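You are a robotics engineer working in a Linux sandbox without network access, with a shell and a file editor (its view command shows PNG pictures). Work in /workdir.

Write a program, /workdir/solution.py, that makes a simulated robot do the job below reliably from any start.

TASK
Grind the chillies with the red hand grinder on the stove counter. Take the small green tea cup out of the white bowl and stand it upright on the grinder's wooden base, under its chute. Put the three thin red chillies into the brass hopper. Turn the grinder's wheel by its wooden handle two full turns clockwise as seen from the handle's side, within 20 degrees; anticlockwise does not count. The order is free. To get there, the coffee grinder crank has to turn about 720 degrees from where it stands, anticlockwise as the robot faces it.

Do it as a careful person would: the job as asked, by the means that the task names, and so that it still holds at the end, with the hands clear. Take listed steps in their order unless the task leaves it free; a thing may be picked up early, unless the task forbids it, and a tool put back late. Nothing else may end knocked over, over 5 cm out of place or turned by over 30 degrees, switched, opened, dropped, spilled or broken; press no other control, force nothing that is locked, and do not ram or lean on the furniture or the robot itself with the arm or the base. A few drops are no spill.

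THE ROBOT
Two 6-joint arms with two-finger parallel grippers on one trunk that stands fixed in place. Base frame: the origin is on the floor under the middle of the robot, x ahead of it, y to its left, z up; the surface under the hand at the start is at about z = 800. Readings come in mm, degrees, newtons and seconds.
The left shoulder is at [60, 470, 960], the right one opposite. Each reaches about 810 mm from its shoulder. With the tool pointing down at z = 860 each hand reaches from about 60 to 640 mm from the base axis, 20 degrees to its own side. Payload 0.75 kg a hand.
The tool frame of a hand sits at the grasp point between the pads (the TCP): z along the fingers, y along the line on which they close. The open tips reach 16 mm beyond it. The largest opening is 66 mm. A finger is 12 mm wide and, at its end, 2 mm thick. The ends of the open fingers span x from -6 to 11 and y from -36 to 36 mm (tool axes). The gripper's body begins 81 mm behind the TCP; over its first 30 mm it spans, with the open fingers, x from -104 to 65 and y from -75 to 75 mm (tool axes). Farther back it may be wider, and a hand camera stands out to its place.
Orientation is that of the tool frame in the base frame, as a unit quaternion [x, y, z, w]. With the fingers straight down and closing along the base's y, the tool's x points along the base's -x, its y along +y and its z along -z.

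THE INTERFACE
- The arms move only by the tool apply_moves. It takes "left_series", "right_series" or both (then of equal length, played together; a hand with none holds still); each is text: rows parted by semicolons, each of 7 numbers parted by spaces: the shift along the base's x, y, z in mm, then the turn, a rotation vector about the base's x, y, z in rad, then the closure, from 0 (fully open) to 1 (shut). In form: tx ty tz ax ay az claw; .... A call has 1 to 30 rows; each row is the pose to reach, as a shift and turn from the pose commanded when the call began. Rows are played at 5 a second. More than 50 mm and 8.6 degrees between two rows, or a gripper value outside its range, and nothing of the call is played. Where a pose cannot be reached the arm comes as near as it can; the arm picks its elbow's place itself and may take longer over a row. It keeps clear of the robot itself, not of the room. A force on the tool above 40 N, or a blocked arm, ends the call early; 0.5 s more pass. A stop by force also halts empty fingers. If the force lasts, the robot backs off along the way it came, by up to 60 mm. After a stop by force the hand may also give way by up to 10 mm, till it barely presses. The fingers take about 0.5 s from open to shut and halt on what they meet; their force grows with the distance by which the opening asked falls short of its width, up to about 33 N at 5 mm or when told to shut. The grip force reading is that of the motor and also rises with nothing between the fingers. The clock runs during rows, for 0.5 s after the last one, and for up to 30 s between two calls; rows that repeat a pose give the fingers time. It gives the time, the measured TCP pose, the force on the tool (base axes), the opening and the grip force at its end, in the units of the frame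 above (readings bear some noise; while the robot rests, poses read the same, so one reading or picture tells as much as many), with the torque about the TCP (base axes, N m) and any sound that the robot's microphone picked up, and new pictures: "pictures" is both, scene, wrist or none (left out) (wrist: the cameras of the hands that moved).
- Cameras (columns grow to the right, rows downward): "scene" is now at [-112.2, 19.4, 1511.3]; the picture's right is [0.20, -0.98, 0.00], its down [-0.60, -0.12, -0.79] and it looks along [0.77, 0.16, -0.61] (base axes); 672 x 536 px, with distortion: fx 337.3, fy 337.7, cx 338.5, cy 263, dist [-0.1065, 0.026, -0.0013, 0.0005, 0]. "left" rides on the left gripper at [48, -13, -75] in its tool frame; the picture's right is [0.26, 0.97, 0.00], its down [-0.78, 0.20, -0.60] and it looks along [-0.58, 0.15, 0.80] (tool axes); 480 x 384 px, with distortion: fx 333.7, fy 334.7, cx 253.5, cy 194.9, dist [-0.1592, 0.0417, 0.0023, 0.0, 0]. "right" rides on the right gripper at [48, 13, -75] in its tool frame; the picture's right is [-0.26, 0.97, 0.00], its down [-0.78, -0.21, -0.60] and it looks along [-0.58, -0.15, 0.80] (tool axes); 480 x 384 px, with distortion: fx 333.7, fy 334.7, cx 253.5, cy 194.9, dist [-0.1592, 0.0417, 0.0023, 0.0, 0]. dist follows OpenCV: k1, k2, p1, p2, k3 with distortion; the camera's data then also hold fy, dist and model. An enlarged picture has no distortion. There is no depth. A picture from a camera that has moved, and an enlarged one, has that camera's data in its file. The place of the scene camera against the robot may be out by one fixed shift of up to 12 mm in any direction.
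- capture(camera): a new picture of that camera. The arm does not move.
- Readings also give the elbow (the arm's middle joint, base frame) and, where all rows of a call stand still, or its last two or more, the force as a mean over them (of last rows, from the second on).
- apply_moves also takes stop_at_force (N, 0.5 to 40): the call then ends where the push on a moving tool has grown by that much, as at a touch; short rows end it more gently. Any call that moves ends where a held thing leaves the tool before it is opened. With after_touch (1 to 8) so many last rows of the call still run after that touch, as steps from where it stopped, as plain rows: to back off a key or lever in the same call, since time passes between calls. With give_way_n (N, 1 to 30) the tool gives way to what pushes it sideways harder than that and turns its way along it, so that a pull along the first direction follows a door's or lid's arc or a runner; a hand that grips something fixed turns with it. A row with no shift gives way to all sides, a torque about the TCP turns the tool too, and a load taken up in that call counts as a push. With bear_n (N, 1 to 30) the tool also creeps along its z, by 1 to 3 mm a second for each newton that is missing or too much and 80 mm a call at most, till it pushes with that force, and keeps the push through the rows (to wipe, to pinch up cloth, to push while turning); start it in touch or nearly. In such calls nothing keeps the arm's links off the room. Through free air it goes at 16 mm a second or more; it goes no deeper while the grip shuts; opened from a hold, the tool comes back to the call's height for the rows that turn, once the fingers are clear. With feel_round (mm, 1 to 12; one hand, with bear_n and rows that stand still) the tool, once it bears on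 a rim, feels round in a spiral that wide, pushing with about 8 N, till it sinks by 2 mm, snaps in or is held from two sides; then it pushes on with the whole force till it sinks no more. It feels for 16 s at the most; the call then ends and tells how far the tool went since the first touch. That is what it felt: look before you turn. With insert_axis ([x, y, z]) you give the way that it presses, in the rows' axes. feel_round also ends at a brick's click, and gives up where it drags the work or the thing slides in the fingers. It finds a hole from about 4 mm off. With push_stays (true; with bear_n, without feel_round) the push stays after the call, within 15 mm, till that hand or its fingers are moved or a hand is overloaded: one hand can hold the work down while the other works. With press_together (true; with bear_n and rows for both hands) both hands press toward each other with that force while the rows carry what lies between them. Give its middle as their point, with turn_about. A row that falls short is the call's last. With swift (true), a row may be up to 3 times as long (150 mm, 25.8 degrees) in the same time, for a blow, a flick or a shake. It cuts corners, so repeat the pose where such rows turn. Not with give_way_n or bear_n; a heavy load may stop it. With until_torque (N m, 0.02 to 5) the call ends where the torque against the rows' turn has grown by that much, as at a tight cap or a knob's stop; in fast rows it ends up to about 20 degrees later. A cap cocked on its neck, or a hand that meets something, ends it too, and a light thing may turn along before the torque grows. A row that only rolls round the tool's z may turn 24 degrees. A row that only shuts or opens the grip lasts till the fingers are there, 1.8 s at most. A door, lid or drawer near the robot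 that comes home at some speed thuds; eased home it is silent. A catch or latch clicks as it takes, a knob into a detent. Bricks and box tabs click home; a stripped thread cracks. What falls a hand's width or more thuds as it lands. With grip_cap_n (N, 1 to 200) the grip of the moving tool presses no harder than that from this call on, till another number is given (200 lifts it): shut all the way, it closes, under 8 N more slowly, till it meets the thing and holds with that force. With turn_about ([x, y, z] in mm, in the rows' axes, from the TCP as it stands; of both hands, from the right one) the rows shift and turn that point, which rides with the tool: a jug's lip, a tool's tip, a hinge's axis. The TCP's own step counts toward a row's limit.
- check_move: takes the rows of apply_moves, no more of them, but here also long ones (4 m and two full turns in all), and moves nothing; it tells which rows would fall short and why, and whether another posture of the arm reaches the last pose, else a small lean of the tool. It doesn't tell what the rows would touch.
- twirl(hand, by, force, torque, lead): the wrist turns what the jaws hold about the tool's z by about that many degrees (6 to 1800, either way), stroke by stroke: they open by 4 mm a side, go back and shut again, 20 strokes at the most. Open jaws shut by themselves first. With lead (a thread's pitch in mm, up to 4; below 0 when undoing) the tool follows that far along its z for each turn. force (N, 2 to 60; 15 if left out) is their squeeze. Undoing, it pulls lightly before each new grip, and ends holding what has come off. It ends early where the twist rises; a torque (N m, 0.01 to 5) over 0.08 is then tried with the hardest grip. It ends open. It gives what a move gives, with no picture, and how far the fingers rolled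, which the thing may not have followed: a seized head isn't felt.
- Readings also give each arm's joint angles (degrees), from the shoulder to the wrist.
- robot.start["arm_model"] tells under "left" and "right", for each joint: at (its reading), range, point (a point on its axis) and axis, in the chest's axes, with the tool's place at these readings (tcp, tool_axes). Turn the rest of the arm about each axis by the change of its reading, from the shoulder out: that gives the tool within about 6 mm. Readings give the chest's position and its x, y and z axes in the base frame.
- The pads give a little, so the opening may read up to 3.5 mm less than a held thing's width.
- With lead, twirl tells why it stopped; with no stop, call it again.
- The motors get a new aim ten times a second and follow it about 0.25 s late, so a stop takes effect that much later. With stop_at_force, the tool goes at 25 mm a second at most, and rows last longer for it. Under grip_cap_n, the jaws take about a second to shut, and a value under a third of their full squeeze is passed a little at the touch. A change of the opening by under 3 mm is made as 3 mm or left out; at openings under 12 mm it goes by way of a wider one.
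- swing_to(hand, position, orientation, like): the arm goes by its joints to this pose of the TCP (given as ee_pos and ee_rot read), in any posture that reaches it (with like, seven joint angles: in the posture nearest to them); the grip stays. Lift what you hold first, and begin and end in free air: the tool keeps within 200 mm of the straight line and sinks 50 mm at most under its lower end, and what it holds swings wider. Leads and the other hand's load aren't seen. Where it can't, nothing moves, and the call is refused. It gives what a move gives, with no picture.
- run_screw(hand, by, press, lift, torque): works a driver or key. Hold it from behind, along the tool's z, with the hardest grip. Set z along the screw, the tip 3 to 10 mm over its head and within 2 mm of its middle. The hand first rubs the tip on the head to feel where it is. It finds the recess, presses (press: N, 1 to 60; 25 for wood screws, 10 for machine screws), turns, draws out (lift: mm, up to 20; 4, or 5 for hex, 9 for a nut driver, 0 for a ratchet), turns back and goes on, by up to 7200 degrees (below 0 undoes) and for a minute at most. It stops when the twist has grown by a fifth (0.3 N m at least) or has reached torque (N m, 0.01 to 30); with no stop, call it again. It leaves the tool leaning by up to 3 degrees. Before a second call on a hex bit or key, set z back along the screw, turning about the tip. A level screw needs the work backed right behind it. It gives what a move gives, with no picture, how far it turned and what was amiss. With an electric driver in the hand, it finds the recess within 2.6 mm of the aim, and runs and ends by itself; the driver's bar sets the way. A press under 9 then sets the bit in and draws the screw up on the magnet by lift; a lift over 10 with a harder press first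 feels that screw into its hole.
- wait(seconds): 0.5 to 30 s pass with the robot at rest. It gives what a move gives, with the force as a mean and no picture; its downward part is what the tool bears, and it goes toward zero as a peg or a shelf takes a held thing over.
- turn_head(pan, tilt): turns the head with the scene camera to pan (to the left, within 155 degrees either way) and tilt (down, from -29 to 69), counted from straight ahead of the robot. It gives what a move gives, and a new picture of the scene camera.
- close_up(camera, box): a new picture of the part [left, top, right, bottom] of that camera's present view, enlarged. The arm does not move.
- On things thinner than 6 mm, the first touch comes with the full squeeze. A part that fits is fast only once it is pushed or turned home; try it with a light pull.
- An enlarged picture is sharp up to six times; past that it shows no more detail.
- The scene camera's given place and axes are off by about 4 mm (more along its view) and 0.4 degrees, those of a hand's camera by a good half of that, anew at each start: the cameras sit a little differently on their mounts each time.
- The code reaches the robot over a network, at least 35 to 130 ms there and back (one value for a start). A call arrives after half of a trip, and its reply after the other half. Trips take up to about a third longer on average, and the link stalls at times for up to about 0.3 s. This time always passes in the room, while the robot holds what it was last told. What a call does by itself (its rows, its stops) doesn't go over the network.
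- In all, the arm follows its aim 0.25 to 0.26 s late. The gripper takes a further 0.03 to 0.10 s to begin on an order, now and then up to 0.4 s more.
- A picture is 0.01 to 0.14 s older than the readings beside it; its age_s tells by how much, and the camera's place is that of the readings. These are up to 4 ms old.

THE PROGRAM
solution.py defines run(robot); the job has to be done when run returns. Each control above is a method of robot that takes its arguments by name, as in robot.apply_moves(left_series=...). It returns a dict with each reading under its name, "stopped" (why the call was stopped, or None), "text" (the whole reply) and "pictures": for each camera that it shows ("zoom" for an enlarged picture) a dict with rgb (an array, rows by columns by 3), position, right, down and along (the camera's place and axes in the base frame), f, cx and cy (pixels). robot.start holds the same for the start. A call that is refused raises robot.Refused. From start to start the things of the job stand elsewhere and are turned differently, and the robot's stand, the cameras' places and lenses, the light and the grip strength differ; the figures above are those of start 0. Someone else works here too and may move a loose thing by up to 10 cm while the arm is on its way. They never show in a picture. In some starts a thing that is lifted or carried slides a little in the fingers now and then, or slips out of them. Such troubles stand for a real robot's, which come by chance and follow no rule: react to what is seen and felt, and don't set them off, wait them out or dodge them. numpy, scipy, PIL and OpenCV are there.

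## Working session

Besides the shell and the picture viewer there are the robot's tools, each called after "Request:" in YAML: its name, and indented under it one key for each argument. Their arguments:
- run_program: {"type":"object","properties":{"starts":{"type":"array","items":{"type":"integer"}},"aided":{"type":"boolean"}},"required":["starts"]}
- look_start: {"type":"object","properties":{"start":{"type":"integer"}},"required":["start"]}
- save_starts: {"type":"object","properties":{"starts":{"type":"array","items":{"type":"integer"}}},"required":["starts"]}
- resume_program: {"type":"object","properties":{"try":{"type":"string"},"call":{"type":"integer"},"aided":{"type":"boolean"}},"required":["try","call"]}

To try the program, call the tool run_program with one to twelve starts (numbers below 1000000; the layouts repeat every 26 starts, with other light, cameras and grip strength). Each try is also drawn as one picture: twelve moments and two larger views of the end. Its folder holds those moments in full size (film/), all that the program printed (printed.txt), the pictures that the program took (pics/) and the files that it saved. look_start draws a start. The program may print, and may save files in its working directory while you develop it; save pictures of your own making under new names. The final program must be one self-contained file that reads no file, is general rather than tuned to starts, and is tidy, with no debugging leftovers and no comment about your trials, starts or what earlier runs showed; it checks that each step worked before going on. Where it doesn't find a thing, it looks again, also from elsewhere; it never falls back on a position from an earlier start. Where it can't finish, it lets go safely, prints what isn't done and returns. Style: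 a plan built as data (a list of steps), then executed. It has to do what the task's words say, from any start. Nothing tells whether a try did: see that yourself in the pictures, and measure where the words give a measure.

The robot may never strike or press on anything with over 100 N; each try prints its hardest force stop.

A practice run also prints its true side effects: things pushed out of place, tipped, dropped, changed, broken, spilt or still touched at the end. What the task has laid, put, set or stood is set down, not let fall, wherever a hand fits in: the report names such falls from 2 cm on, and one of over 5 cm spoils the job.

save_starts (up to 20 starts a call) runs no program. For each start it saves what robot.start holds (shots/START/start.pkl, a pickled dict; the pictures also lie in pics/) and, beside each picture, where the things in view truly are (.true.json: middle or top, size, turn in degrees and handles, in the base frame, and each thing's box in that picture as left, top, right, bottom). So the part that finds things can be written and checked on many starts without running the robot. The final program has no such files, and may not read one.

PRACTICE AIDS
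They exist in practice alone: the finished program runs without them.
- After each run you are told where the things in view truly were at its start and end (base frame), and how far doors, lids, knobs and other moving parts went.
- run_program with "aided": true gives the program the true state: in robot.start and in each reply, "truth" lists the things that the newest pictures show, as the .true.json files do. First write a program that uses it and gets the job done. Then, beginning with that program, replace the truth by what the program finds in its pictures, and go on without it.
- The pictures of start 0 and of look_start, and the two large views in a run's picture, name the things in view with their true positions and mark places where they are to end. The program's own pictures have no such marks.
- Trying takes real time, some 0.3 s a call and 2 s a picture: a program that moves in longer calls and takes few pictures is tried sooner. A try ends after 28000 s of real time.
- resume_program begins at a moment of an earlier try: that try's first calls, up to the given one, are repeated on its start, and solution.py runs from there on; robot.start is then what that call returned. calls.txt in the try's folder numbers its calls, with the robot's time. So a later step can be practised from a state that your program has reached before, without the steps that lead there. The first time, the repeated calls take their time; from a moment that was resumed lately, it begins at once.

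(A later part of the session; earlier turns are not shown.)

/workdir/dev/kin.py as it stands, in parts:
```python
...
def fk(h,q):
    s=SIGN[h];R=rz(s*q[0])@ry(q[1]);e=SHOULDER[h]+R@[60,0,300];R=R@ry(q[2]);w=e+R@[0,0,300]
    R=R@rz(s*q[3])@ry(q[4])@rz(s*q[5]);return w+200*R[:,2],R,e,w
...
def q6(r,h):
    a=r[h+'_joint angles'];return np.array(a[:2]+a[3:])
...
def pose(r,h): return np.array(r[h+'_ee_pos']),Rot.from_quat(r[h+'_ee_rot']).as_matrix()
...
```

```bash
cd /workdir; cat > t5.py <<'E'
import sys; sys.path.insert(0,'dev')
from kin import *
np.set_printoptions(precision=2,suppress=True,linewidth=200)
im=np.full((5*200,6*300,3),255,np.uint8)
for run,col in ((4,(255,0,0)),(9,(0,0,255))):
    D=pickle.load(open(f'runs/006_start{run}/data.pkl','rb'))
    print('creep',np.abs(np.array([d[3]-d[2] for d in D[::6]])).max(0))
    for b in range(5):
        d=D[b*24:b*24+24];qc=np.array([x[1] for x in d]);qm=np.array([x[2] for x in d]);qm2=np.array([x[3] for x in d])
        e=qm-qc;dq=qm[1:]-qm2[:-1];pre=qc[1:]-qm2[:-1]
        print(run,b,'q',qc[0].round(),'lo',np.percentile(e,10,axis=0),'hi',np.percentile(e,90,axis=0))
        for j in range(6):
            cv2.line(im,(j*300,b*200+100),(j*300+290,b*200+100),(200,200,200));cv2.line(im,(j*300+150,b*200),(j*300+150,b*200+190),(200,200,200))
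            for k in range(-4,5): cv2.line(im,(j*300+150+k*33,b*200+97),(j*300+150+k*33,b*200+103),(0,0,0))
            for x,y in zip(pre[:,j],dq[:,j]): cv2.circle(im,(int(j*300+150+x*33),int(b*200+100-y*33)),3,col,-1)
cv2.imwrite('m0.png',im)
E
python3 t5.py
```

```text
creep [0.2 0.1 0.1 2.  0.4 2. ]
4 0 q [ 13.  -7. 120.   0.  68.  14.] lo [-0.27 -0.01 -0.23 -0.19 -0.28 -0.3 ] hi [0.21 1.81 0.64 0.14 0.28 0.29]
4 1 q [22. 17. 87. -0. 66. 11.] lo [-0.23  0.29 -0.09 -0.21 -0.44 -0.24] hi [0.21 2.41 0.71 0.16 0.32 0.35]
4 2 q [ 27.  16.  80.  54.  15. -47.] lo [-0.12  0.4  -0.26 -1.61 -0.16 -0.72] hi [0.17 2.64 0.73 0.59 0.28 1.38]
4 3 q [ 18.   0. 115.  17.  38. -42.] lo [-0.17  0.13 -0.12 -0.57 -0.16 -0.39] hi [0.16 2.13 0.67 0.01 0.4  0.38]
4 4 q [31.  1. 83. -0. 40. -9.] lo [-0.18  0.27 -0.18 -0.37 -0.08 -0.45] hi [0.2  2.22 0.63 0.13 0.62 0.39]
creep [0.1 0.1 0.1 0.1 0.1 0.2]
9 0 q [ 13.  -7. 120.   0.  67.  13.] lo [-0.23 -0.06 -0.15 -0.35 -0.24 -0.3 ] hi [0.27 1.67 0.75 0.26 0.17 0.22]
9 1 q [21. 17. 86. -0. 66. 11.] lo [-0.23  0.26 -0.16 -0.23 -0.18 -0.43] hi [0.2  2.48 0.68 0.34 0.38 0.21]
9 2 q [ 26.  16.  80.  54.  16. -47.] lo [-0.19  0.79 -0.26 -1.34 -0.08 -0.34] hi [0.23 2.7  0.74 0.43 0.33 1.11]
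9 3 q [ 19.  -0. 115.  18.  37. -42.] lo [-0.15 -0.03 -0.11 -0.49 -0.19 -0.38] hi [0.19 2.14 0.62 0.2  0.33 0.37]
9 4 q [30.  2. 83. -1. 40. -9.] lo [-0.16  0.11 -0.1  -0.35 -0.02 -0.32] hi [0.24 2.49 0.87 0.32 0.56 0.24]
```

View /workdir/m0.png

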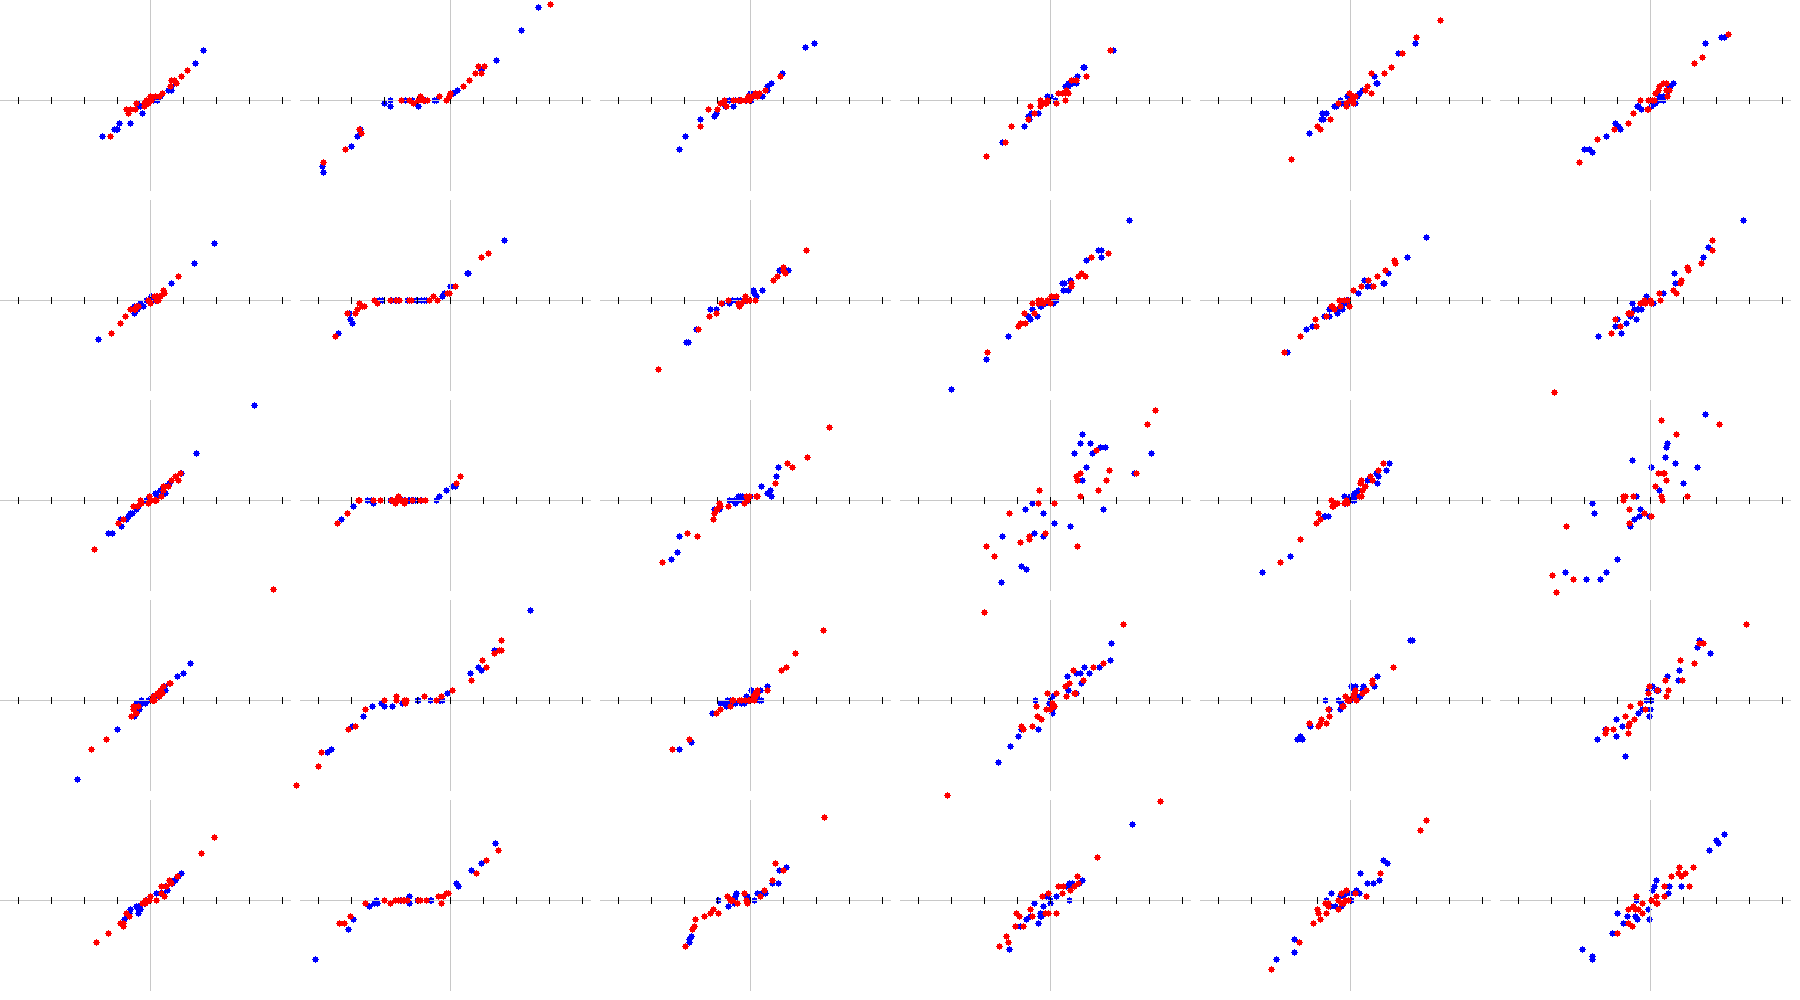

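```bash
cd /workdir; cat > dev/a_head.py <<'E'
import cv2
import numpy as np
from scipy import ndimage
from scipy.optimize import least_squares
from scipy.spatial.transform import Rotation

COUNTER = 800.0
UP = np.array([0.0, 0.0, 1.0])
HANDS = ("right", "left")


class Trouble(Exception):
    """A step did not come out as it should."""


# ---------------------------------------------------------------- geometry

def turn(axis, degrees):
    """Rotation matrices about axis 0, 1 or 2, for one angle or an array of them."""
    a = np.radians(degrees)
    i, j = (axis + 1) % 3, (axis + 2) % 3
    m = np.zeros(np.shape(a) + (3, 3))
    m[..., axis, axis] = 1
    m[..., i, i] = m[..., j, j] = np.cos(a)
    m[..., j, i] = np.sin(a)
    m[..., i, j] = -np.sin(a)
    return m


def pointing(heading, tilt, roll):
    """Tool axes for fingers that lean by tilt from straight down, toward heading."""
    return turn(2, heading) @ turn(1, 180.0 - np.asarray(tilt)) @ turn(2, roll)


def rotvec(matrix):
    return Rotation.from_matrix(matrix).as_rotvec()


def rotmat(vector):
    return Rotation.from_rotvec(vector).as_matrix()


def wrap(degrees):
    return (degrees + 180.0) % 360.0 - 180.0


def norm(v):
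    return np.linalg.norm(v, axis=-1)


def bearing(v):
    return np.degrees(np.arctan2(v[..., 1], v[..., 0]))


def grid(*axes):
    """All combinations of the given values, as one flat array for each."""
    return [g.ravel().astype(float) for g in np.meshgrid(*axes, indexing="ij")]


def ring(centre, radius, count, axis=2):
    a = np.arange(count) * 2 * np.pi / count
    p = np.zeros((count, 3))
    p[:, (axis + 1) % 3], p[:, (axis + 2) % 3] = np.cos(a), np.sin(a)
    return np.asarray(centre, float) + radius * p

E
cat > dev/b_view.py <<'E'

# ---------------------------------------------------------------- cameras

class View:
    """A picture together with its camera's place and lens."""

    def __init__(self, picture):
        self.rgb = np.ascontiguousarray(picture["rgb"])
        self.position = np.array(picture["position"], float)
        self.axes = Rotation.from_matrix(
            np.array([picture[k] for k in ("right", "down", "along")])).as_matrix()
        self.focal = np.array([picture["f"], picture.get("fy", picture["f"])])
        self.centre = np.array([picture["cx"], picture["cy"]])
        self.dist = np.array(picture.get("dist", np.zeros(5)), float)
        self.size = np.array(self.rgb.shape[1::-1])

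    def project(self, points, position=None, axes=None):
        position = self.position if position is None else position
        d = (points - position) @ (self.axes if axes is None else axes).T
        depth = np.maximum(d[..., 2], 1e-3)
        x, y = d[..., 0] / depth, d[..., 1] / depth
        k1, k2, p1, p2, k3 = self.dist
        r = np.minimum(x * x + y * y, 2.2)
        g = 1 + r * (k1 + r * (k2 + r * k3))
        xy = np.clip(x * y, -2, 2)
        u = x * g + 2 * p1 * xy + p2 * (r + 2 * np.minimum(x * x, r))
        v = y * g + 2 * p2 * xy + p1 * (r + 2 * np.minimum(y * y, r))
        return np.clip(np.stack([u, v], -1) * self.focal + self.centre, -9e3, 9e3)

    def inside(self, pixels, margin=1):
        return ((pixels >= margin) & (pixels <= self.size - 1 - margin)).all(-1)

    def rays(self, pixels):
        flat = (np.asarray(pixels, float).reshape(-1, 1, 2) - self.centre) / self.focal
        xy = cv2.undistortPointsIter(flat, np.eye(3), self.dist, None, None, (3, 20, 1e-7))
        xy = xy.reshape(np.shape(pixels))
        return np.concatenate([xy, np.ones_like(xy[..., :1])], -1) @ self.axes

    def on_level(self, pixels, height):
        """Where the rays of these pixels meet the level plane at that height."""
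        r = self.rays(pixels)
        return self.position + r * ((height - self.position[2]) / np.minimum(r[..., 2:], -1e-3))

    def sample(self, image, pixels):
        p = np.asarray(pixels, np.float32)
        return cv2.remap(image, p[..., 0], p[..., 1], cv2.INTER_LINEAR, borderMode=cv2.BORDER_REPLICATE)

    def balanced(self):
        """The picture with its colour cast removed and the grey counter scaled to 1."""
        rgb = self.rgb.astype(np.float32) + 2
        soft = cv2.GaussianBlur(rgb, (0, 0), 2)[::4, ::4].reshape(-1, 3)
        soft = soft[(soft.min(1) > 45) & (soft.max(1) < 245) & (soft.max(1) < 1.5 * soft.min(1))]
        return rgb / (np.median(soft, axis=0) if len(soft) > 200 else np.float32(140))


def grain(rgb):
    """The stone's speckle: brightness without shading and without sensor noise."""
    g = np.log(cv2.cvtColor(rgb, cv2.COLOR_RGB2GRAY).astype(np.float32) + 10)
    return cv2.GaussianBlur(g, (0, 0), 1.0) - cv2.GaussianBlur(g, (0, 0), 5.0)


def level_grid(corner, shape, step=1.0):
    x, y = np.meshgrid(np.arange(shape[1]) * step + corner[0], np.arange(shape[0]) * step + corner[1])
    return np.stack([x, y, np.full_like(x, COUNTER)], -1)


class CounterMap:
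    """The counter's top seen from above, one pixel a millimetre.

    Its speckle tells where a hand's camera truly is."""

    HALF = 16

    def __init__(self, centre, reach=620):
        self.corner = np.round(centre[:2]) - reach
        self.rgb = np.zeros((2 * reach, 2 * reach, 3), np.uint8)
        self.known = np.zeros(self.rgb.shape[:2], bool)
        self.grain = None

    def add(self, view):
        pixels = view.project(level_grid(self.corner, self.known.shape))
        rgb = view.sample(view.rgb, pixels)
        fresh = view.inside(pixels, 2) & (~self.known | (self.rgb.max(-1) < 60))
        self.rgb[fresh] = rgb[fresh]
        self.known |= fresh
        self.grain = grain(self.rgb)

    def matches(self, view, search):
        """Pairs of a pixel of the view and the spot of the counter that it shows."""
        half, height = self.HALF, view.position[2] - COUNTER
        reach = int(np.clip(3.2 * height, 150, 420))
        low = np.clip((view.position[:2] - self.corner - reach).astype(int), 0, None)
        high = np.minimum(low + 2 * reach, self.known.shape[::-1])
        if (high - low).min() < 4 * half or height < 20:
            return np.zeros((0, 2)), np.zeros((0, 3))
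        spots = level_grid(self.corner + low, (high - low)[::-1])
        pixels = view.project(spots)
        rgb = view.sample(cv2.GaussianBlur(view.rgb, (0, 0), 0.7), pixels)
        bare = view.inside(pixels) & (rgb.min(-1) > 0.5 * rgb.max(-1)) & (rgb.max(-1) > 42)
        bare &= norm(spots - view.position) < 3.6 * height
        whole = cv2.erode(bare.astype(np.uint8), np.ones((2 * half + 3,) * 2, np.uint8), borderValue=0)
        stride = max(6, int(np.sqrt(whole.sum() / 220)))
        seen, found = grain(rgb), []
        for row, col in np.argwhere(whole[::stride, ::stride]) * stride:
            c, r = low + (col, row) - half - search
            span = 2 * (half + search) + 1
            area = self.grain[max(r, 0):r + span, max(c, 0):c + span]
            if area.shape != (span, span) or not self.known[r + span // 2, c + span // 2]:
                continue
            patch = seen[row - half:row + half + 1, col - half:col + half + 1]
            score = cv2.matchTemplate(area, patch, cv2.TM_CCOEFF_NORMED)
            _, best, _, (i, j) = cv2.minMaxLoc(score)
            if best > 0.55 and 0 < i < 2 * search and 0 < j < 2 * search:
                shift = [i + peak(score[j, i - 1:i + 2]) - search, j + peak(score[j - 1:j + 2, i]) - search, 0]
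                found.append([*pixels[row, col], *(spots[row, col] + shift)])
        found = np.array(found).reshape(-1, 5)
        return found[:, :2], found[:, 2:]

    def locate(self, view, search=45):
        """Moves the view to where the speckle says it is; gives the covariance, or None."""
        first, covariance = (view.position, view.axes), None
        for window in (search, 10, 4):
            pixels, spots = self.matches(view, window)
            if len(spots) >= 14:
                _, good = cv2.findHomography(view.on_level(pixels, COUNTER)[:, :2], spots[:, :2], cv2.RANSAC, 2.5)
                good = np.zeros(len(spots), bool) if good is None else good.ravel() > 0
                pixels, spots = pixels[good], spots[good]
            if len(spots) < 14:
                view.position, view.axes = first
                return None

            def moved(x):
                return view.position + x[:3], view.axes @ rotmat(np.radians(x[3:])).T

            def misfit(x):
                return np.r_[(view.project(spots, *moved(x)) - pixels).ravel(), x / 30]

            fit = least_squares(misfit, np.zeros(6), loss="soft_l1")
            view.position, view.axes = moved(fit.x)
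            covariance = np.linalg.inv(fit.jac.T @ fit.jac) * max(4.0, len(spots) / 12)
        return covariance


def peak(three):
    """How far a parabola's top lies from the middle of three samples."""
    bend = three[0] - 2 * three[1] + three[2]
    return 0.5 * (three[0] - three[2]) / bend if bend < 0 else 0.0

E
cat > t3.py <<'E'
import sys,time,pickle; sys.path.insert(0,'dev')
exec(open('dev/a_head.py').read()+open('dev/b_view.py').read())
import kin
np.set_printoptions(precision=1,suppress=True,linewidth=200)
for run in (4,10):
    D=pickle.load(open(f'runs/004_start{run}/data.pkl','rb'))
    M=CounterMap(np.array([520,30.]))
    for z in D['zs']: M.add(View(z))
    res=[]
    for i,l in enumerate(D['log']):
        v=View(l['pic']);p0,A0=v.position,v.axes;t=time.time()
        cov=M.locate(v)
        if cov is None: print(i,'fail');continue
        dR=v.axes.T@A0;pt,Rt=kin.pose(l['r'],l['h']);ptrue=v.position+dR@(pt-p0)
        res.append((l['h'],kin.q6(l['r'],l['h']),pt,Rt,ptrue,dR@Rt,cov,i))
    pickle.dump(res,open(f'res{run}.pkl','wb'))
    for h in HANDS:
        rs=[r for r in res if r[0]==h]
        def f(x,full=False):
            o=[]
            for _,q,pt,Rt,p,R,cov,i in rs:
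                p0,R0,_,_=kin.fk(h,q);p1,R1,_,_=kin.fk(h,q+x[3:9])
                pp=pt+p1-p0+x[:3];RR=R1@R0.T@Rt
                o.append(np.r_[p-pp,np.degrees(rotvec(R@RR.T))])
            o=np.array(o)
            return o if full else np.r_[(o*[1,1,1,2,2,2]).ravel(),x/10]
        s=least_squares(f,np.zeros(9),loss='soft_l1');print(run,h,s.x)
        for r,e in zip(rs,f(s.x,True)): print('  ',r[7],e,'sd',np.sqrt(np.diag(r[6])),r[1].round())
print(time.time()-t)
E
python3 t3.py
```

```text
10 fail
4 right [-5.5  6.4  6.   0.5  0.7 -0.7  0.1  0.7 -0.1]
   0 [ 0.2  0.9  0.6 -0.   0.   0. ] sd [1.3 2.  1.3 0.4 0.3 0.2] [ 19.   4. 107.   0.  70.  19.]
   1 [ 1.2  0.7  0.5 -0.2 -0.1 -0. ] sd [0.9 1.2 1.1 0.3 0.3 0.1] [ 33.  15. 102.  -0.  64.   3.]
   2 [ 2.1  0.5  1.  -0.1  0.1  0. ] sd [1.3 1.1 1.6 0.3 0.4 0.1] [ 33.  16. 102.  -0.  63.  63.]
   3 [ 0.8  0.3  0.9 -0.  -0.1 -0. ] sd [1.6 0.7 1.3 0.3 0.4 0.1] [ 33.  16. 102.   0.  64. -57.]
   4 [-0.8 -0.6 -1.5 -0.2 -0.2 -0.1] sd [0.7 1.  1.  0.3 0.2 0.2] [ 34.   4. 126.  -6.  22.   8.]
   5 [-0.5 -1.2 -0.3  0.1 -0.2 -0. ] sd [1.2 1.  1.2 0.3 0.3 0.2] [ 21.   9. 117.  36.  39. -74.]
   6 [-0.4 -2.1 -1.6  0.2 -0.4 -0.1] sd [2.  1.8 2.7 0.5 0.4 0.4] [  11.   13.  130.   94.   48. -136.]
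   7 [-0.7  2.2 -1.1  0.  -0.2 -0. ] sd [1.  1.  1.4 0.2 0.4 0.2] [ 41.  16. 114. 115. -37. -80.]
   8 [ 0.2  0.3  0.3 -0.1 -0.  -0.1] sd [0.8 1.1 1.  0.4 0.4 0.2] [ 21.  20. 106.  -0.  35.   1.]
   9 [-0.9 -0.1 -0.5 -0.2  0.1 -0.4] sd [5.7 7.  7.5 1.4 1.8 1.4] [ 26.  17. 105. -14.  17.  17.]
   11 [-1.2 -0.7  0.5 -0.1  0.2  0.1] sd [1.4 1.9 2.6 0.7 0.3 0.2] [ 34.   4. 126.  -5.  22.  98.]
   12 [ 0.8 -2.2 -0.5  0.6 -0.1 -0.1] sd [4.9 4.1 1.3 0.9 1.5 0.2] [ 34.   3. 127. 175. -22.  -2.]
   13 [-0.   0.7  0.8  0.1  0.1  0.1] sd [1.3 2.  1.7 0.5 0.3 0.2] [ 19.   4. 108.   0.  69.  19.]
4 left [-8.2 16.7 10.7 -1.4 -0.4  1.2  3.6 -1.5 -4.6]
   14 [ 0.4 -0.2  0.9  0.   0.1  0.1] sd [1.2 1.9 1.2 0.4 0.3 0.2] [ 19.   4. 107.  -0.  70.  19.]
   15 [-0.3 -1.3  0.5  0.1  0.   0.1] sd [0.7 1.5 1.2 0.4 0.2 0.1] [ 33.  15. 102.   0.  64.   3.]
   16 [ 1.2  1.4  0.7 -0.1  0.2 -0.1] sd [2.1 0.7 1.4 0.3 0.6 0.2] [ 33.  16. 102.  -0.  64. -57.]
   17 [-1.9 -0.5 -1.4  0.1 -0.   0.3] sd [0.7 1.1 1.1 0.3 0.2 0.2] [ 34.   4. 126.  -6.  23.   9.]
   18 [-0.5  2.1 -0.6 -0.4 -0.1 -0.3] sd [1.4 1.4 1.6 0.4 0.3 0.3] [ 21.   9. 117.  36.  40. -74.]
   19 [-0.   0.2 -2.4 -0.8 -1.  -0. ] sd [2.  3.8 3.7 1.  0.5 0.6] [  20.   15.  127.  100.   42. -135.]
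   20 [ 0.6 -0.3  0.8  0.   0.1  0.1] sd [1.1 1.7 1.2 0.4 0.3 0.1] [ 20.   6. 107.  -0.  69.  19.]
9 fail
10 fail
10 right [ 9.3 -1.8 -0.8 -0.6 -0.2 -0.1  1.  -0.6  2.7]
   0 [-1.2 -2.5  0.7  0.4 -0.   0.2] sd [1.4 2.1 1.5 0.4 0.3 0.2] [ 19.   4. 107.  -0.  70.  19.]
   1 [ 0.5  0.2 -0.2 -0.2 -0.  -0.1] sd [0.9 1.3 1.2 0.3 0.3 0.2] [ 33.  15. 102.   0.  64.   3.]
   2 [-1.2 -0.5  1.   0.4  0.1  0.3] sd [1.2 1.  1.6 0.3 0.4 0.1] [ 33.  16. 102.  -0.  64.  63.]
   3 [ 0.8  1.2  0.8 -0.4 -0.1 -0.1] sd [1.6 0.7 1.3 0.2 0.5 0.1] [ 33.  16. 102.  -0.  64. -56.]
   4 [ 0.4  0.3 -0.8 -0.2  0.   0. ] sd [0.8 1.1 1.1 0.3 0.3 0.2] [ 34.   4. 126.  -5.  23.   8.]
   5 [ 0.6  0.9  0.1 -0.5  0.1 -0.2] sd [1.2 1.1 1.3 0.3 0.3 0.2] [ 21.   9. 117.  36.  39. -74.]
   6 [ 0.6  0.6 -0.3 -0.3  0.3 -0.1] sd [1.6 1.5 1.9 0.4 0.3 0.4] [  11.   13.  130.   94.   48. -136.]
   7 [ 1.4  0.1 -0.4  0.1  0.   0.2] sd [1.1 1.1 1.5 0.2 0.4 0.2] [ 41.  16. 114. 116. -38. -81.]
   8 [ 2.2 -0.1 -1.2 -0.1  0.1 -0.1] sd [0.7 1.1 0.9 0.4 0.3 0.2] [ 21.  20. 106.  -0.  34.   1.]
   11 [-2.5  0.3  0.1  0.4  0.   0.5] sd [1.3 2.1 2.6 0.7 0.4 0.2] [ 34.   4. 126.  -5.  22.  97.]
   12 [-2.1 -0.5 -1.1  0.7 -0.1 -0.3] sd [5.  4.3 1.6 1.  1.6 0.2] [ 34.   4. 127. 175. -22.  -2.]
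   13 [-1.2 -2.6  1.9  0.6  0.1  0.2] sd [1.3 2.2 1.7 0.5 0.3 0.2] [ 20.   4. 107.   0.  69.  19.]
10 left [13.5  7.   7.3  0.9  1.3 -1.2 -2.6  0.9  0.5]
   14 [ 1.1 -0.2 -0.8  0.3 -0.3  0.1] sd [1.5 2.  1.7 0.4 0.4 0.2] [ 19.   4. 107.   0.  70.  19.]
   15 [ 0.3 -1.8 -0.7  0.3  0.1  0.2] sd [0.7 1.4 1.3 0.4 0.3 0.1] [ 33.  15. 102.   0.  64.   3.]
   16 [-0.6  0.2  1.   0.   0.9 -0.4] sd [2.  0.8 1.3 0.3 0.6 0.2] [ 33.  16. 102.   0.  63. -57.]
   17 [-0.1 -0.  -0.9  0.5 -0.   0.5] sd [0.7 1.2 1.2 0.3 0.2 0.2] [ 34.   4. 126.  -5.  23.   8.]
   18 [-0.9  0.1  1.8  0.1  0.  -0.1] sd [1.6 1.1 1.4 0.4 0.4 0.3] [ 21.   9. 117.  36.  40. -74.]
   19 [-0.6  1.4  4.3  0.  -0.5  0.3] sd [4.2 1.6 4.3 0.8 0.8 0.7] [  20.   15.  127.  100.   43. -135.]
   20 [ 1.5  0.1 -0.8  0.3 -0.2  0.1] sd [1.3 1.7 1.6 0.4 0.4 0.2] [ 20.   6. 107.   0.  69.  19.]
0.7864983081817627
```

```bash
cd /workdir; cat > dev/c_things.py <<'E'

# ---------------------------------------------------------------- shapes

def to_segment(points, a, b):
    a, ab = np.asarray(a, float), np.subtract(b, a)
    t = np.clip((points - a) @ ab / (ab @ ab), 0, 1)
    return norm(points - a - t[..., None] * ab)


def to_block(*gaps):
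    """Signed distance to a solid from the distances to its pairs of faces."""
    g = np.stack(gaps, -1)
    return norm(np.maximum(g, 0)) + np.minimum(g.max(-1), 0)


def to_drum(points, centre, radius, top):
    """Signed distance to an upright cylinder that stands on the counter."""
    return to_block(norm(points[..., :2] - centre[:2]) - radius, points[..., 2] - top)


class Lathe:
    """Signed distance to an upright turned shape, given by its (radius, height) outline."""

    def __init__(self, outline):
        solid = np.zeros((900, 500), np.uint8)
        cv2.fillPoly(solid, [np.int32(2 * np.array(outline) + (0, 100))], 1)
        self.table = (ndimage.distance_transform_edt(1 - solid) - ndimage.distance_transform_edt(solid)) / 2

    def __call__(self, points):
        r, z = 2 * norm(points[..., :2]), 2 * points[..., 2] + 100
        r_in, z_in = np.minimum(r, 499), np.clip(z, 0, 899)
        return self.table[(z_in + 0.5).astype(int), (r_in + 0.5).astype(int)] + np.hypot(r - r_in, z - z_in) / 4


def side_lines(a, b, radius_a, radius_b, eye, count):
    """Points and directions along the two sides of a cone as seen from eye."""
    a, b = np.asarray(a, float), np.asarray(b, float)
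    length = norm(b - a)
    axis = (b - a) / length
    sight = eye - a
    across = sight - (sight @ axis) * axis
    c = (radius_a + (radius_b - radius_a) * (sight @ axis) / length) / norm(across)
    if abs(c) > 0.9:
        return np.zeros((0, 6))
    u = across / norm(across)
    t, lines = (np.arange(count)[:, None] + 0.5) / count, []
    for side in (1, -1):
        n = c * u + side * np.sqrt(1 - c * c) * np.cross(axis, u)
        p, q = a + radius_a * n, b + radius_b * n
        lines.append(np.c_[p + t * (q - p), np.tile((q - p) / norm(q - p), (count, 1))])
    return np.vstack(lines)


def ring_line(centre, radius, count):
    p = ring(centre, radius, count)
    return np.c_[p, np.cross(UP, p - centre) / radius]


def tint(view):
    """Hue in degrees, saturation and brightness of a view."""
    hsv = cv2.cvtColor(cv2.GaussianBlur(view.balanced(), (0, 0), 0.6), cv2.COLOR_RGB2HSV)
    return wrap(hsv[..., 0]), hsv[..., 1], hsv[..., 2]


def fit_edges(view, outline, guess, spread, windows=(12, 6, 3, 3), shade=0.25):
    """Refines the numbers of a model until its outline lies on the picture's edges.

    outline(numbers) gives rows of a point and a direction, and which of them can be seen.
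    Gives the numbers and the share of the outline that met an edge."""
    log = np.log(cv2.GaussianBlur(view.rgb, (0, 0), 0.7).astype(np.float32) + 14)
    colour = log - (1 - shade) * log.mean(-1, keepdims=True)
    numbers, share = np.array(guess, float), 0.0
    for window in windows:
        lines, seen = outline(numbers)
        pixels = view.project(lines[:, :3])
        along = view.project(lines[:, :3] + 0.5 * lines[:, 3:]) - pixels
        normal = along[:, ::-1] * (1, -1) / (norm(along)[:, None] + 1e-9)
        seen = seen & view.inside(pixels, 3)
        if seen.sum() < 10:
            return numbers, 0.0
        steps = np.arange(-2 * window - 2, 2 * window + 3) / 2
        strip = pixels[:, None] + steps[:, None] * normal[:, None]
        side = normal[:, None, ::-1] * (1.2, -1.2)
        profile = sum(view.sample(colour, strip + k * side) for k in (-1, 0, 1)) / 3
        slope = norm(profile[:, 2:] - profile[:, :-2])
        score = slope * np.exp(-0.5 * (steps[1:-1] / window) ** 2)
        best = score[:, 1:-1].argmax(1) + 1
        offset = steps[1:-1][best] + np.clip([peak(s[i - 1:i + 2]) for s, i in zip(slope, best)], -1, 1) / 2
        strong = seen & (slope[np.arange(len(best)), best] > 0.035)
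        target = pixels + offset[:, None] * normal

        def misfit(x):
            moved = outline(x, False)[0][:, :3]
            if len(moved) != len(lines):
                moved = lines[:, :3]
            gap = ((view.project(moved) - target) * normal).sum(1)[strong]
            return np.r_[gap, (x - guess) / spread]

        fit = least_squares(misfit, numbers, loss="cauchy", f_scale=max(0.7, window / 5), max_nfev=12)
        numbers, share = fit.x, (np.abs(fit.fun[:-len(guess)]) < 1.5).sum() / seen.sum()
    return numbers, share


# ---------------------------------------------------------------- the grinder

class Grinder:
    """The grinder. Its own x points along the handle, its -y along the chute."""

    BASE = np.array([70.0, 100.0, 18.0])
    COLUMN = np.array([0.0, 30.0, 0.0])
    BODY = [(40, 18), (21, 52), (21, 130), (42, 140), (42, 176), (28, 190)]
    THROAT, RIM = (25.0, 191.0), (58.0, 271.0)
    CHUTE = [(0, -5, 155), (0, -42, 150), (0, -55, 139)]
    CUP_SPOT = np.array([0.0, -52.0, 18.0])
    HUB, CRANK = np.array([56.0, 30.0, 162.0]), 85.0
    HANDLE = [(64, 8.0), (85, 12.0), (115, 12.0), (128, 8.0)]
    SHAPE = Lathe([(0, 18)] + BODY + [THROAT, RIM, (55, 271), (23, 194), (0, 194)])

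    def __init__(self, x, y, yaw, angle=0.0):
        self.origin, self.yaw, self.angle = np.array([x, y, COUNTER]), yaw, angle
        self.axes = turn(2, yaw)

    def world(self, points):
        return self.origin + np.asarray(points, float) @ self.axes.T

    def local(self, points):
        return (points - self.origin) @ self.axes

    def crank(self, angle, x):
        """The handle's axis at x, in own axes. The angle counts clockwise from the handle's side."""
        a = np.radians(angle)
        x, a = np.broadcast_arrays(x, a)
        return np.stack([x, self.HUB[1] - self.CRANK * np.cos(a), self.HUB[2] + self.CRANK * np.sin(a)], -1)

    def to_handle(self, p, angle):
        d = p - self.crank(angle, 96.0)
        return to_block(norm(d[..., 1:]) - 12, np.abs(d[..., 0]) - 32)

    def to_frame(self, p):
        """Distance of points in own axes to all that does not turn."""
        d = np.minimum(self.SHAPE(p - self.COLUMN), to_block(*np.moveaxis(np.abs(p) - self.BASE, -1, 0)))
        for a, b in zip(self.CHUTE, self.CHUTE[1:]):
            d = np.minimum(d, to_segment(p, a, b) - 15)
        return d

    def to_wheel(self, p, solid=True):
        d = p - self.HUB
        r = norm(d[..., 1:]) - self.CRANK
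        return np.hypot(np.maximum(r, 0) if solid else r, d[..., 0]) - 7.5

    def distance(self, points, handle=True):
        p = self.local(points)
        d = np.minimum(self.to_frame(p), self.to_wheel(p))
        return np.minimum(d, self.to_handle(p, self.angle)) if handle else d

    def hides(self, points, eye, margin=-0.8, start=5.0, solid=False):
        """Which of the points the grinder hides from eye."""
        sight = eye - points
        steps = np.arange(start, 420, 3.0)[:, None] / norm(sight)[:, None, None]
        p = self.local(points[:, None] + np.minimum(steps, 1) * sight[:, None])
        d = np.minimum(np.minimum(self.to_frame(p), self.to_wheel(p, solid)), self.to_handle(p, self.angle))
        return d.min(1) < margin

    def handle_lines(self, eye):
        return np.vstack([side_lines(self.crank(self.angle, x0), self.crank(self.angle, x1), r0, r1, eye, 6)
                          for (x0, r0), (x1, r1) in zip(self.HANDLE, self.HANDLE[1:])])

    def outline(self, eye, check=True):
        """The edges that stand out in a picture taken from eye."""
        e = self.local(eye)
        parts = [ring_line(self.COLUMN + UP * self.RIM[1], self.RIM[0], 48),
                 ring_line(self.COLUMN + UP * self.BODY[0][1], self.BODY[0][0], 24)]
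        for (r0, z0), (r1, z1) in [self.BODY[1:3], self.BODY[3:5], (self.THROAT, self.RIM)]:
            parts.append(side_lines(self.COLUMN + UP * z0, self.COLUMN + UP * z1, r0, r1, e, 8))
        for axis, side in ((0, 1), (0, -1), (1, 1), (1, -1)):
            line = np.zeros((20, 6))
            line[:, axis], line[:, 4 - axis] = side * self.BASE[axis], 1
            line[:, 1 - axis] = np.linspace(-0.92, 0.92, 20) * self.BASE[1 - axis]
            line[:, 2] = 0.8 if side * e[axis] > self.BASE[axis] else self.BASE[2] - 0.8
            parts.append(line)
        rim = ring(self.HUB, self.CRANK - 0.7, 36, axis=0)
        along = np.cross([1, 0, 0], rim - self.HUB) / self.CRANK
        out = np.cross(along, e - rim)
        parts += [np.c_[rim + side * 7 * out / norm(out)[:, None], along] for side in (1, -1)]
        lines = np.vstack(parts)
        lines = np.c_[self.world(lines[:, :3]), lines[:, 3:] @ self.axes.T]
        return lines, ~self.hides(lines[:, :3], eye) if check else None


def grinder_colours(view):
    """How red, how brassy and how wooden each pixel is."""
    hue, sat, val = tint(view)
    rich = np.clip((sat - 0.3) / 0.2, 0, 1) * (val > 0.08)
    return (rich * (hue > -15) * (hue < 13), rich * (hue > 17) * (hue < 50),
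            rich * (hue > 12) * (hue < 36) * (val < 1.6))


def spot_grinder(view):
    """A first guess at the grinder's place and turn from its colours, or None."""
    red, brass, wood = grinder_colours(view)
    plain = 1 - np.maximum(red, brass)

    def share(image, points):
        pixels = view.project(points)
        return (view.sample(image, pixels) * view.inside(pixels)).mean(-1)

    x, y = grid(np.arange(-700, 1000, 8), np.arange(-1200, 1200, 8))
    feet = np.c_[x, y, np.full_like(x, COUNTER)]
    feet = feet[share(red, feet[:, None][:0] + UP * 150 if False else (feet + UP * 150).reshape(213, 300, 3)[..., None, :].reshape(-1, 1, 3)[:0].reshape(0, 1, 3)) > 0] if False else feet
    pixels = view.project(feet + UP * 255)
    inside = view.inside(pixels)
    feet = feet[inside][brass[tuple(np.int32(pixels[inside]).T[::-1])] > 0.3][:30000]
    if not len(feet):
        return None
    hopper = np.vstack([ring(UP * 271, 48, 12), ring(UP * 235, 30, 6)])
    body = np.vstack([ring(UP * 150, 26, 6), ring(UP * 25, 20, 6), [UP * 70, UP * 100]])
    score = share(brass, feet[:, None] + hopper) + share(red, feet[:, None] + body)
    score += 0.5 * share(plain, feet[:, None] + ring(UP * 271, 70, 16))
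    bx, by = grid([-60, -30, 0, 30, 60], [-90, -65, -40, 70, 90])
    board = np.c_[bx, by, np.full_like(bx, 18)]
    around = np.array([(s * 88, v, 9) for s in (1, -1) for v in (-90, -45, 0, 45, 90)]
                      + [(v, s * 120, 9) for s in (1, -1) for v in (-60, -20, 20, 60)], float)
    wheel = ring(Grinder.HUB, Grinder.CRANK, 20, axis=0)
    yaws = np.arange(-180, 180, 4.0)
    best = (0.0, None)
    for i in np.argsort(-score)[:14]:
        def at(points):
            return feet[i] + (points - Grinder.COLUMN) @ turn(2, yaws).transpose(0, 2, 1)
        fit = score[i] + share(wood, at(board)) + share(1 - wood, at(around)) + 0.7 * share(red, at(wheel))
        k = fit.argmax()
        if fit[k] > best[0]:
            best = (fit[k], Grinder(*at(np.zeros((1, 3)))[k, 0, :2], yaws[k]))
    return best[1] if best[0] > 3.3 else None


def fit_grinder(view, guess, lift=0.01):
    """The grinder fitted to a picture, how much too low the camera's height reads, and the quality."""
    def outline(n, check=True):
        lines, seen = Grinder(*n[:3], guess.angle).outline(view.position + UP * n[3], check)
        return lines - np.r_[UP * n[3], 0, 0, 0], seen

    scale = view.focal[0] / norm(view.position - guess.origin)
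    windows = [int(np.clip(w * scale, 3, 22)) for w in (14, 8, 4, 2, 2)]
    n, share = fit_edges(view, outline, [*guess.origin[:2], guess.yaw, 0], np.array([30, 30, 15, lift]), windows)
    return Grinder(*n[:3], guess.angle), n[3], share

E
python3 - <<'E'
import re
s=open('/workdir/dev/c_things.py').read()
s='\n'.join(l for l in s.split('\n') if 'if False else' not in l)
open('/workdir/dev/c_things.py','w').write(s)
E
cat > dev/load.py <<'E'
import sys,time,pickle,json,glob,os
for _f in sorted(glob.glob('/workdir/dev/[a-z]_*.py')): exec(compile(open(_f).read(),_f,'exec'))
np.set_printoptions(precision=1,suppress=True,linewidth=200)
def shot(s):
    d=pickle.load(open(f'/workdir/shots/{s}/start.pkl','rb'))
    return d,json.load(open(f'/workdir/shots/{s}/pics/000_scene.true.json'))['things']
def draw(v,pts,col=(0,255,0),k=2,im=None):
    if im is None: im=cv2.resize(v.rgb[:,:,::-1],None,fx=k,fy=k,interpolation=cv2.INTER_CUBIC)
    for u in v.project(pts): cv2.circle(im,tuple(int(a) for a in ((u+.5)*k-.5)*16),20,col,-1,cv2.LINE_AA,4)
    return im
E
cat > t6.py <<'E'
exec(open('dev/load.py').read())
for s in range(26):
    d,T=shot(s);v=View(d['pictures']['scene']);t=time.time()
    g=spot_grinder(v);tg=[x for x in T if x['name']=='coffee grinder'][0]
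    if g is None: print(s,'none');continue
    g2,dz,sh=fit_grinder(v,g,10)
    print(s,g.origin[:2]-tg['centre'][:2],wrap(g.yaw-tg['yaw']),'fit',g2.origin[:2]-tg['centre'][:2],'%.1f dz %.1f share %.2f t %.1f'%(wrap(g2.yaw-tg['yaw']),dz,sh,time.time()-t))
ims=[]
for s in (0,4,9):
    o,T=pickle.load(open(f'runs/003_start{s}/zooms.pkl','rb'));v=View(o[1])
    g=spot_grinder(View(shot(s)[0]['pictures']['scene']));g,dz,sh=fit_grinder(v,g,10);print(g.origin,g.yaw,dz,sh)
    v.position=v.position+UP*dz;L,seen=g.outline(v.position)
    im=draw(v,L[seen,:3]);im=draw(v,g.world(g.handle_lines(g.local(v.position))[:,:3]),(255,255,0),im=im)
    for a,b in zip(g.CHUTE,g.CHUTE[1:]): im=draw(v,g.world(side_lines(a,b,15,15,g.local(v.position),6)[:,:3]),(255,255,0),im=im)
    ims.append(im[100:960,400:1060])
cv2.imwrite('m0.png',np.hstack(ims))
E
python3 t6.py
```

```text
0 [ -4. -17.] 2.0 fit [  0.7 -12.6] 0.3 dz -0.8 share 0.89 t 0.2
1 [-12.4   2.7] 0.0 fit [-1.5  8.3] -0.4 dz 12.0 share 0.89 t 0.2
2 [  3. -12.] 2.0 fit [  1.8 -11.1] 0.4 dz 2.3 share 0.83 t 0.3
3 [ 10.2 -10.6] 3.0 fit [ 19.3 -10.2] 0.4 dz 2.2 share 0.85 t 0.3
4 [-10.  19.] -2.0 fit [ 1.8 15. ] 0.3 dz 4.0 share 0.88 t 0.2
5 [  8.9 -14.5] 2.0 fit [ 11.5 -16.7] -0.2 dz 5.4 share 0.88 t 0.2
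6 [10.8 -4.7] 1.0 fit [12.6 -5.7] 0.3 dz -0.9 share 0.91 t 0.2
7 [17.1 -0.6] 1.0 fit [21.7  2.3] -0.3 dz 5.2 share 0.84 t 0.2
8 [ 0. -5.] -2.0 fit [15.4 -8.2] -0.5 dz 10.1 share 0.86 t 0.2
9 [15.  1.] 0.0 fit [10.9 -0.9] 0.1 dz -5.6 share 0.88 t 0.2
10 [22.  3.] -2.0 fit [13.1  4.5] 0.3 dz -8.3 share 0.86 t 0.2
11 [ 7.2 -3.9] 2.0 fit [20.4 -5.3] 0.6 dz 2.4 share 0.89 t 0.2
12 [-5.1 12.3] 1.0 fit [ 9.6 11.1] 0.4 dz 7.0 share 0.82 t 0.2
13 [-4. -1.] 1.0 fit [-3.2  1.2] 0.7 dz 0.1 share 0.94 t 0.2
14 [15.7  3.9] -6.0 fit [18.4  4.7] -0.1 dz 6.8 share 0.81 t 0.2
15 [ 9.8 -6.4] 5.0 fit [20.9 -5.8] 0.4 dz 8.5 share 0.85 t 0.2
16 [-9.1  3.7] -2.0 fit [ 5.3 -0.9] 0.3 dz 13.3 share 0.85 t 0.3
17 [-4.5 -4.3] -4.0 fit [ 3.9 -7.9] -0.7 dz 5.6 share 0.89 t 0.2
18 [5.7 6.8] 3.0 fit [10.1  7.8] -0.3 dz -0.8 share 0.90 t 0.2
19 [11.9  9.6] -1.0 fit [9.8 7.9] -0.0 dz -4.5 share 0.94 t 0.2
20 [ 1.9 -3.9] -4.0 fit [11.4 13.6] 0.1 dz 10.0 share 0.83 t 0.2
21 [6. 7.] 2.0 fit [2.4 4.1] 0.4 dz 0.3 share 0.81 t 0.2
22 [7.1 4.8] -6.0 fit [ 9.4 -2.4] 0.5 dz 1.7 share 0.84 t 0.2
23 [ 2.9 -9.9] 8.0 fit [12.5 -6.4] 1.0 dz 9.0 share 0.83 t 0.2
24 [-16.1  -5.5] 2.0 fit [-0.1 -4.4] -0.1 dz 10.6 share 0.81 t 0.2
25 [-2.3 -8.1] -1.0 fit [11.3 -6.8] -0.5 dz 8.5 share 0.84 t 0.3
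[517.7 149.4 800. ] -1.9803992897289784 -1.9267097155914792 0.6713615023474179
[516.6  43.6 800. ] -89.6361078014939 0.4353526060508067 0.7174887892376681
[492.3 -60.5 800. ] -179.988338800731 -7.092779826670426 0.717391304347826
```

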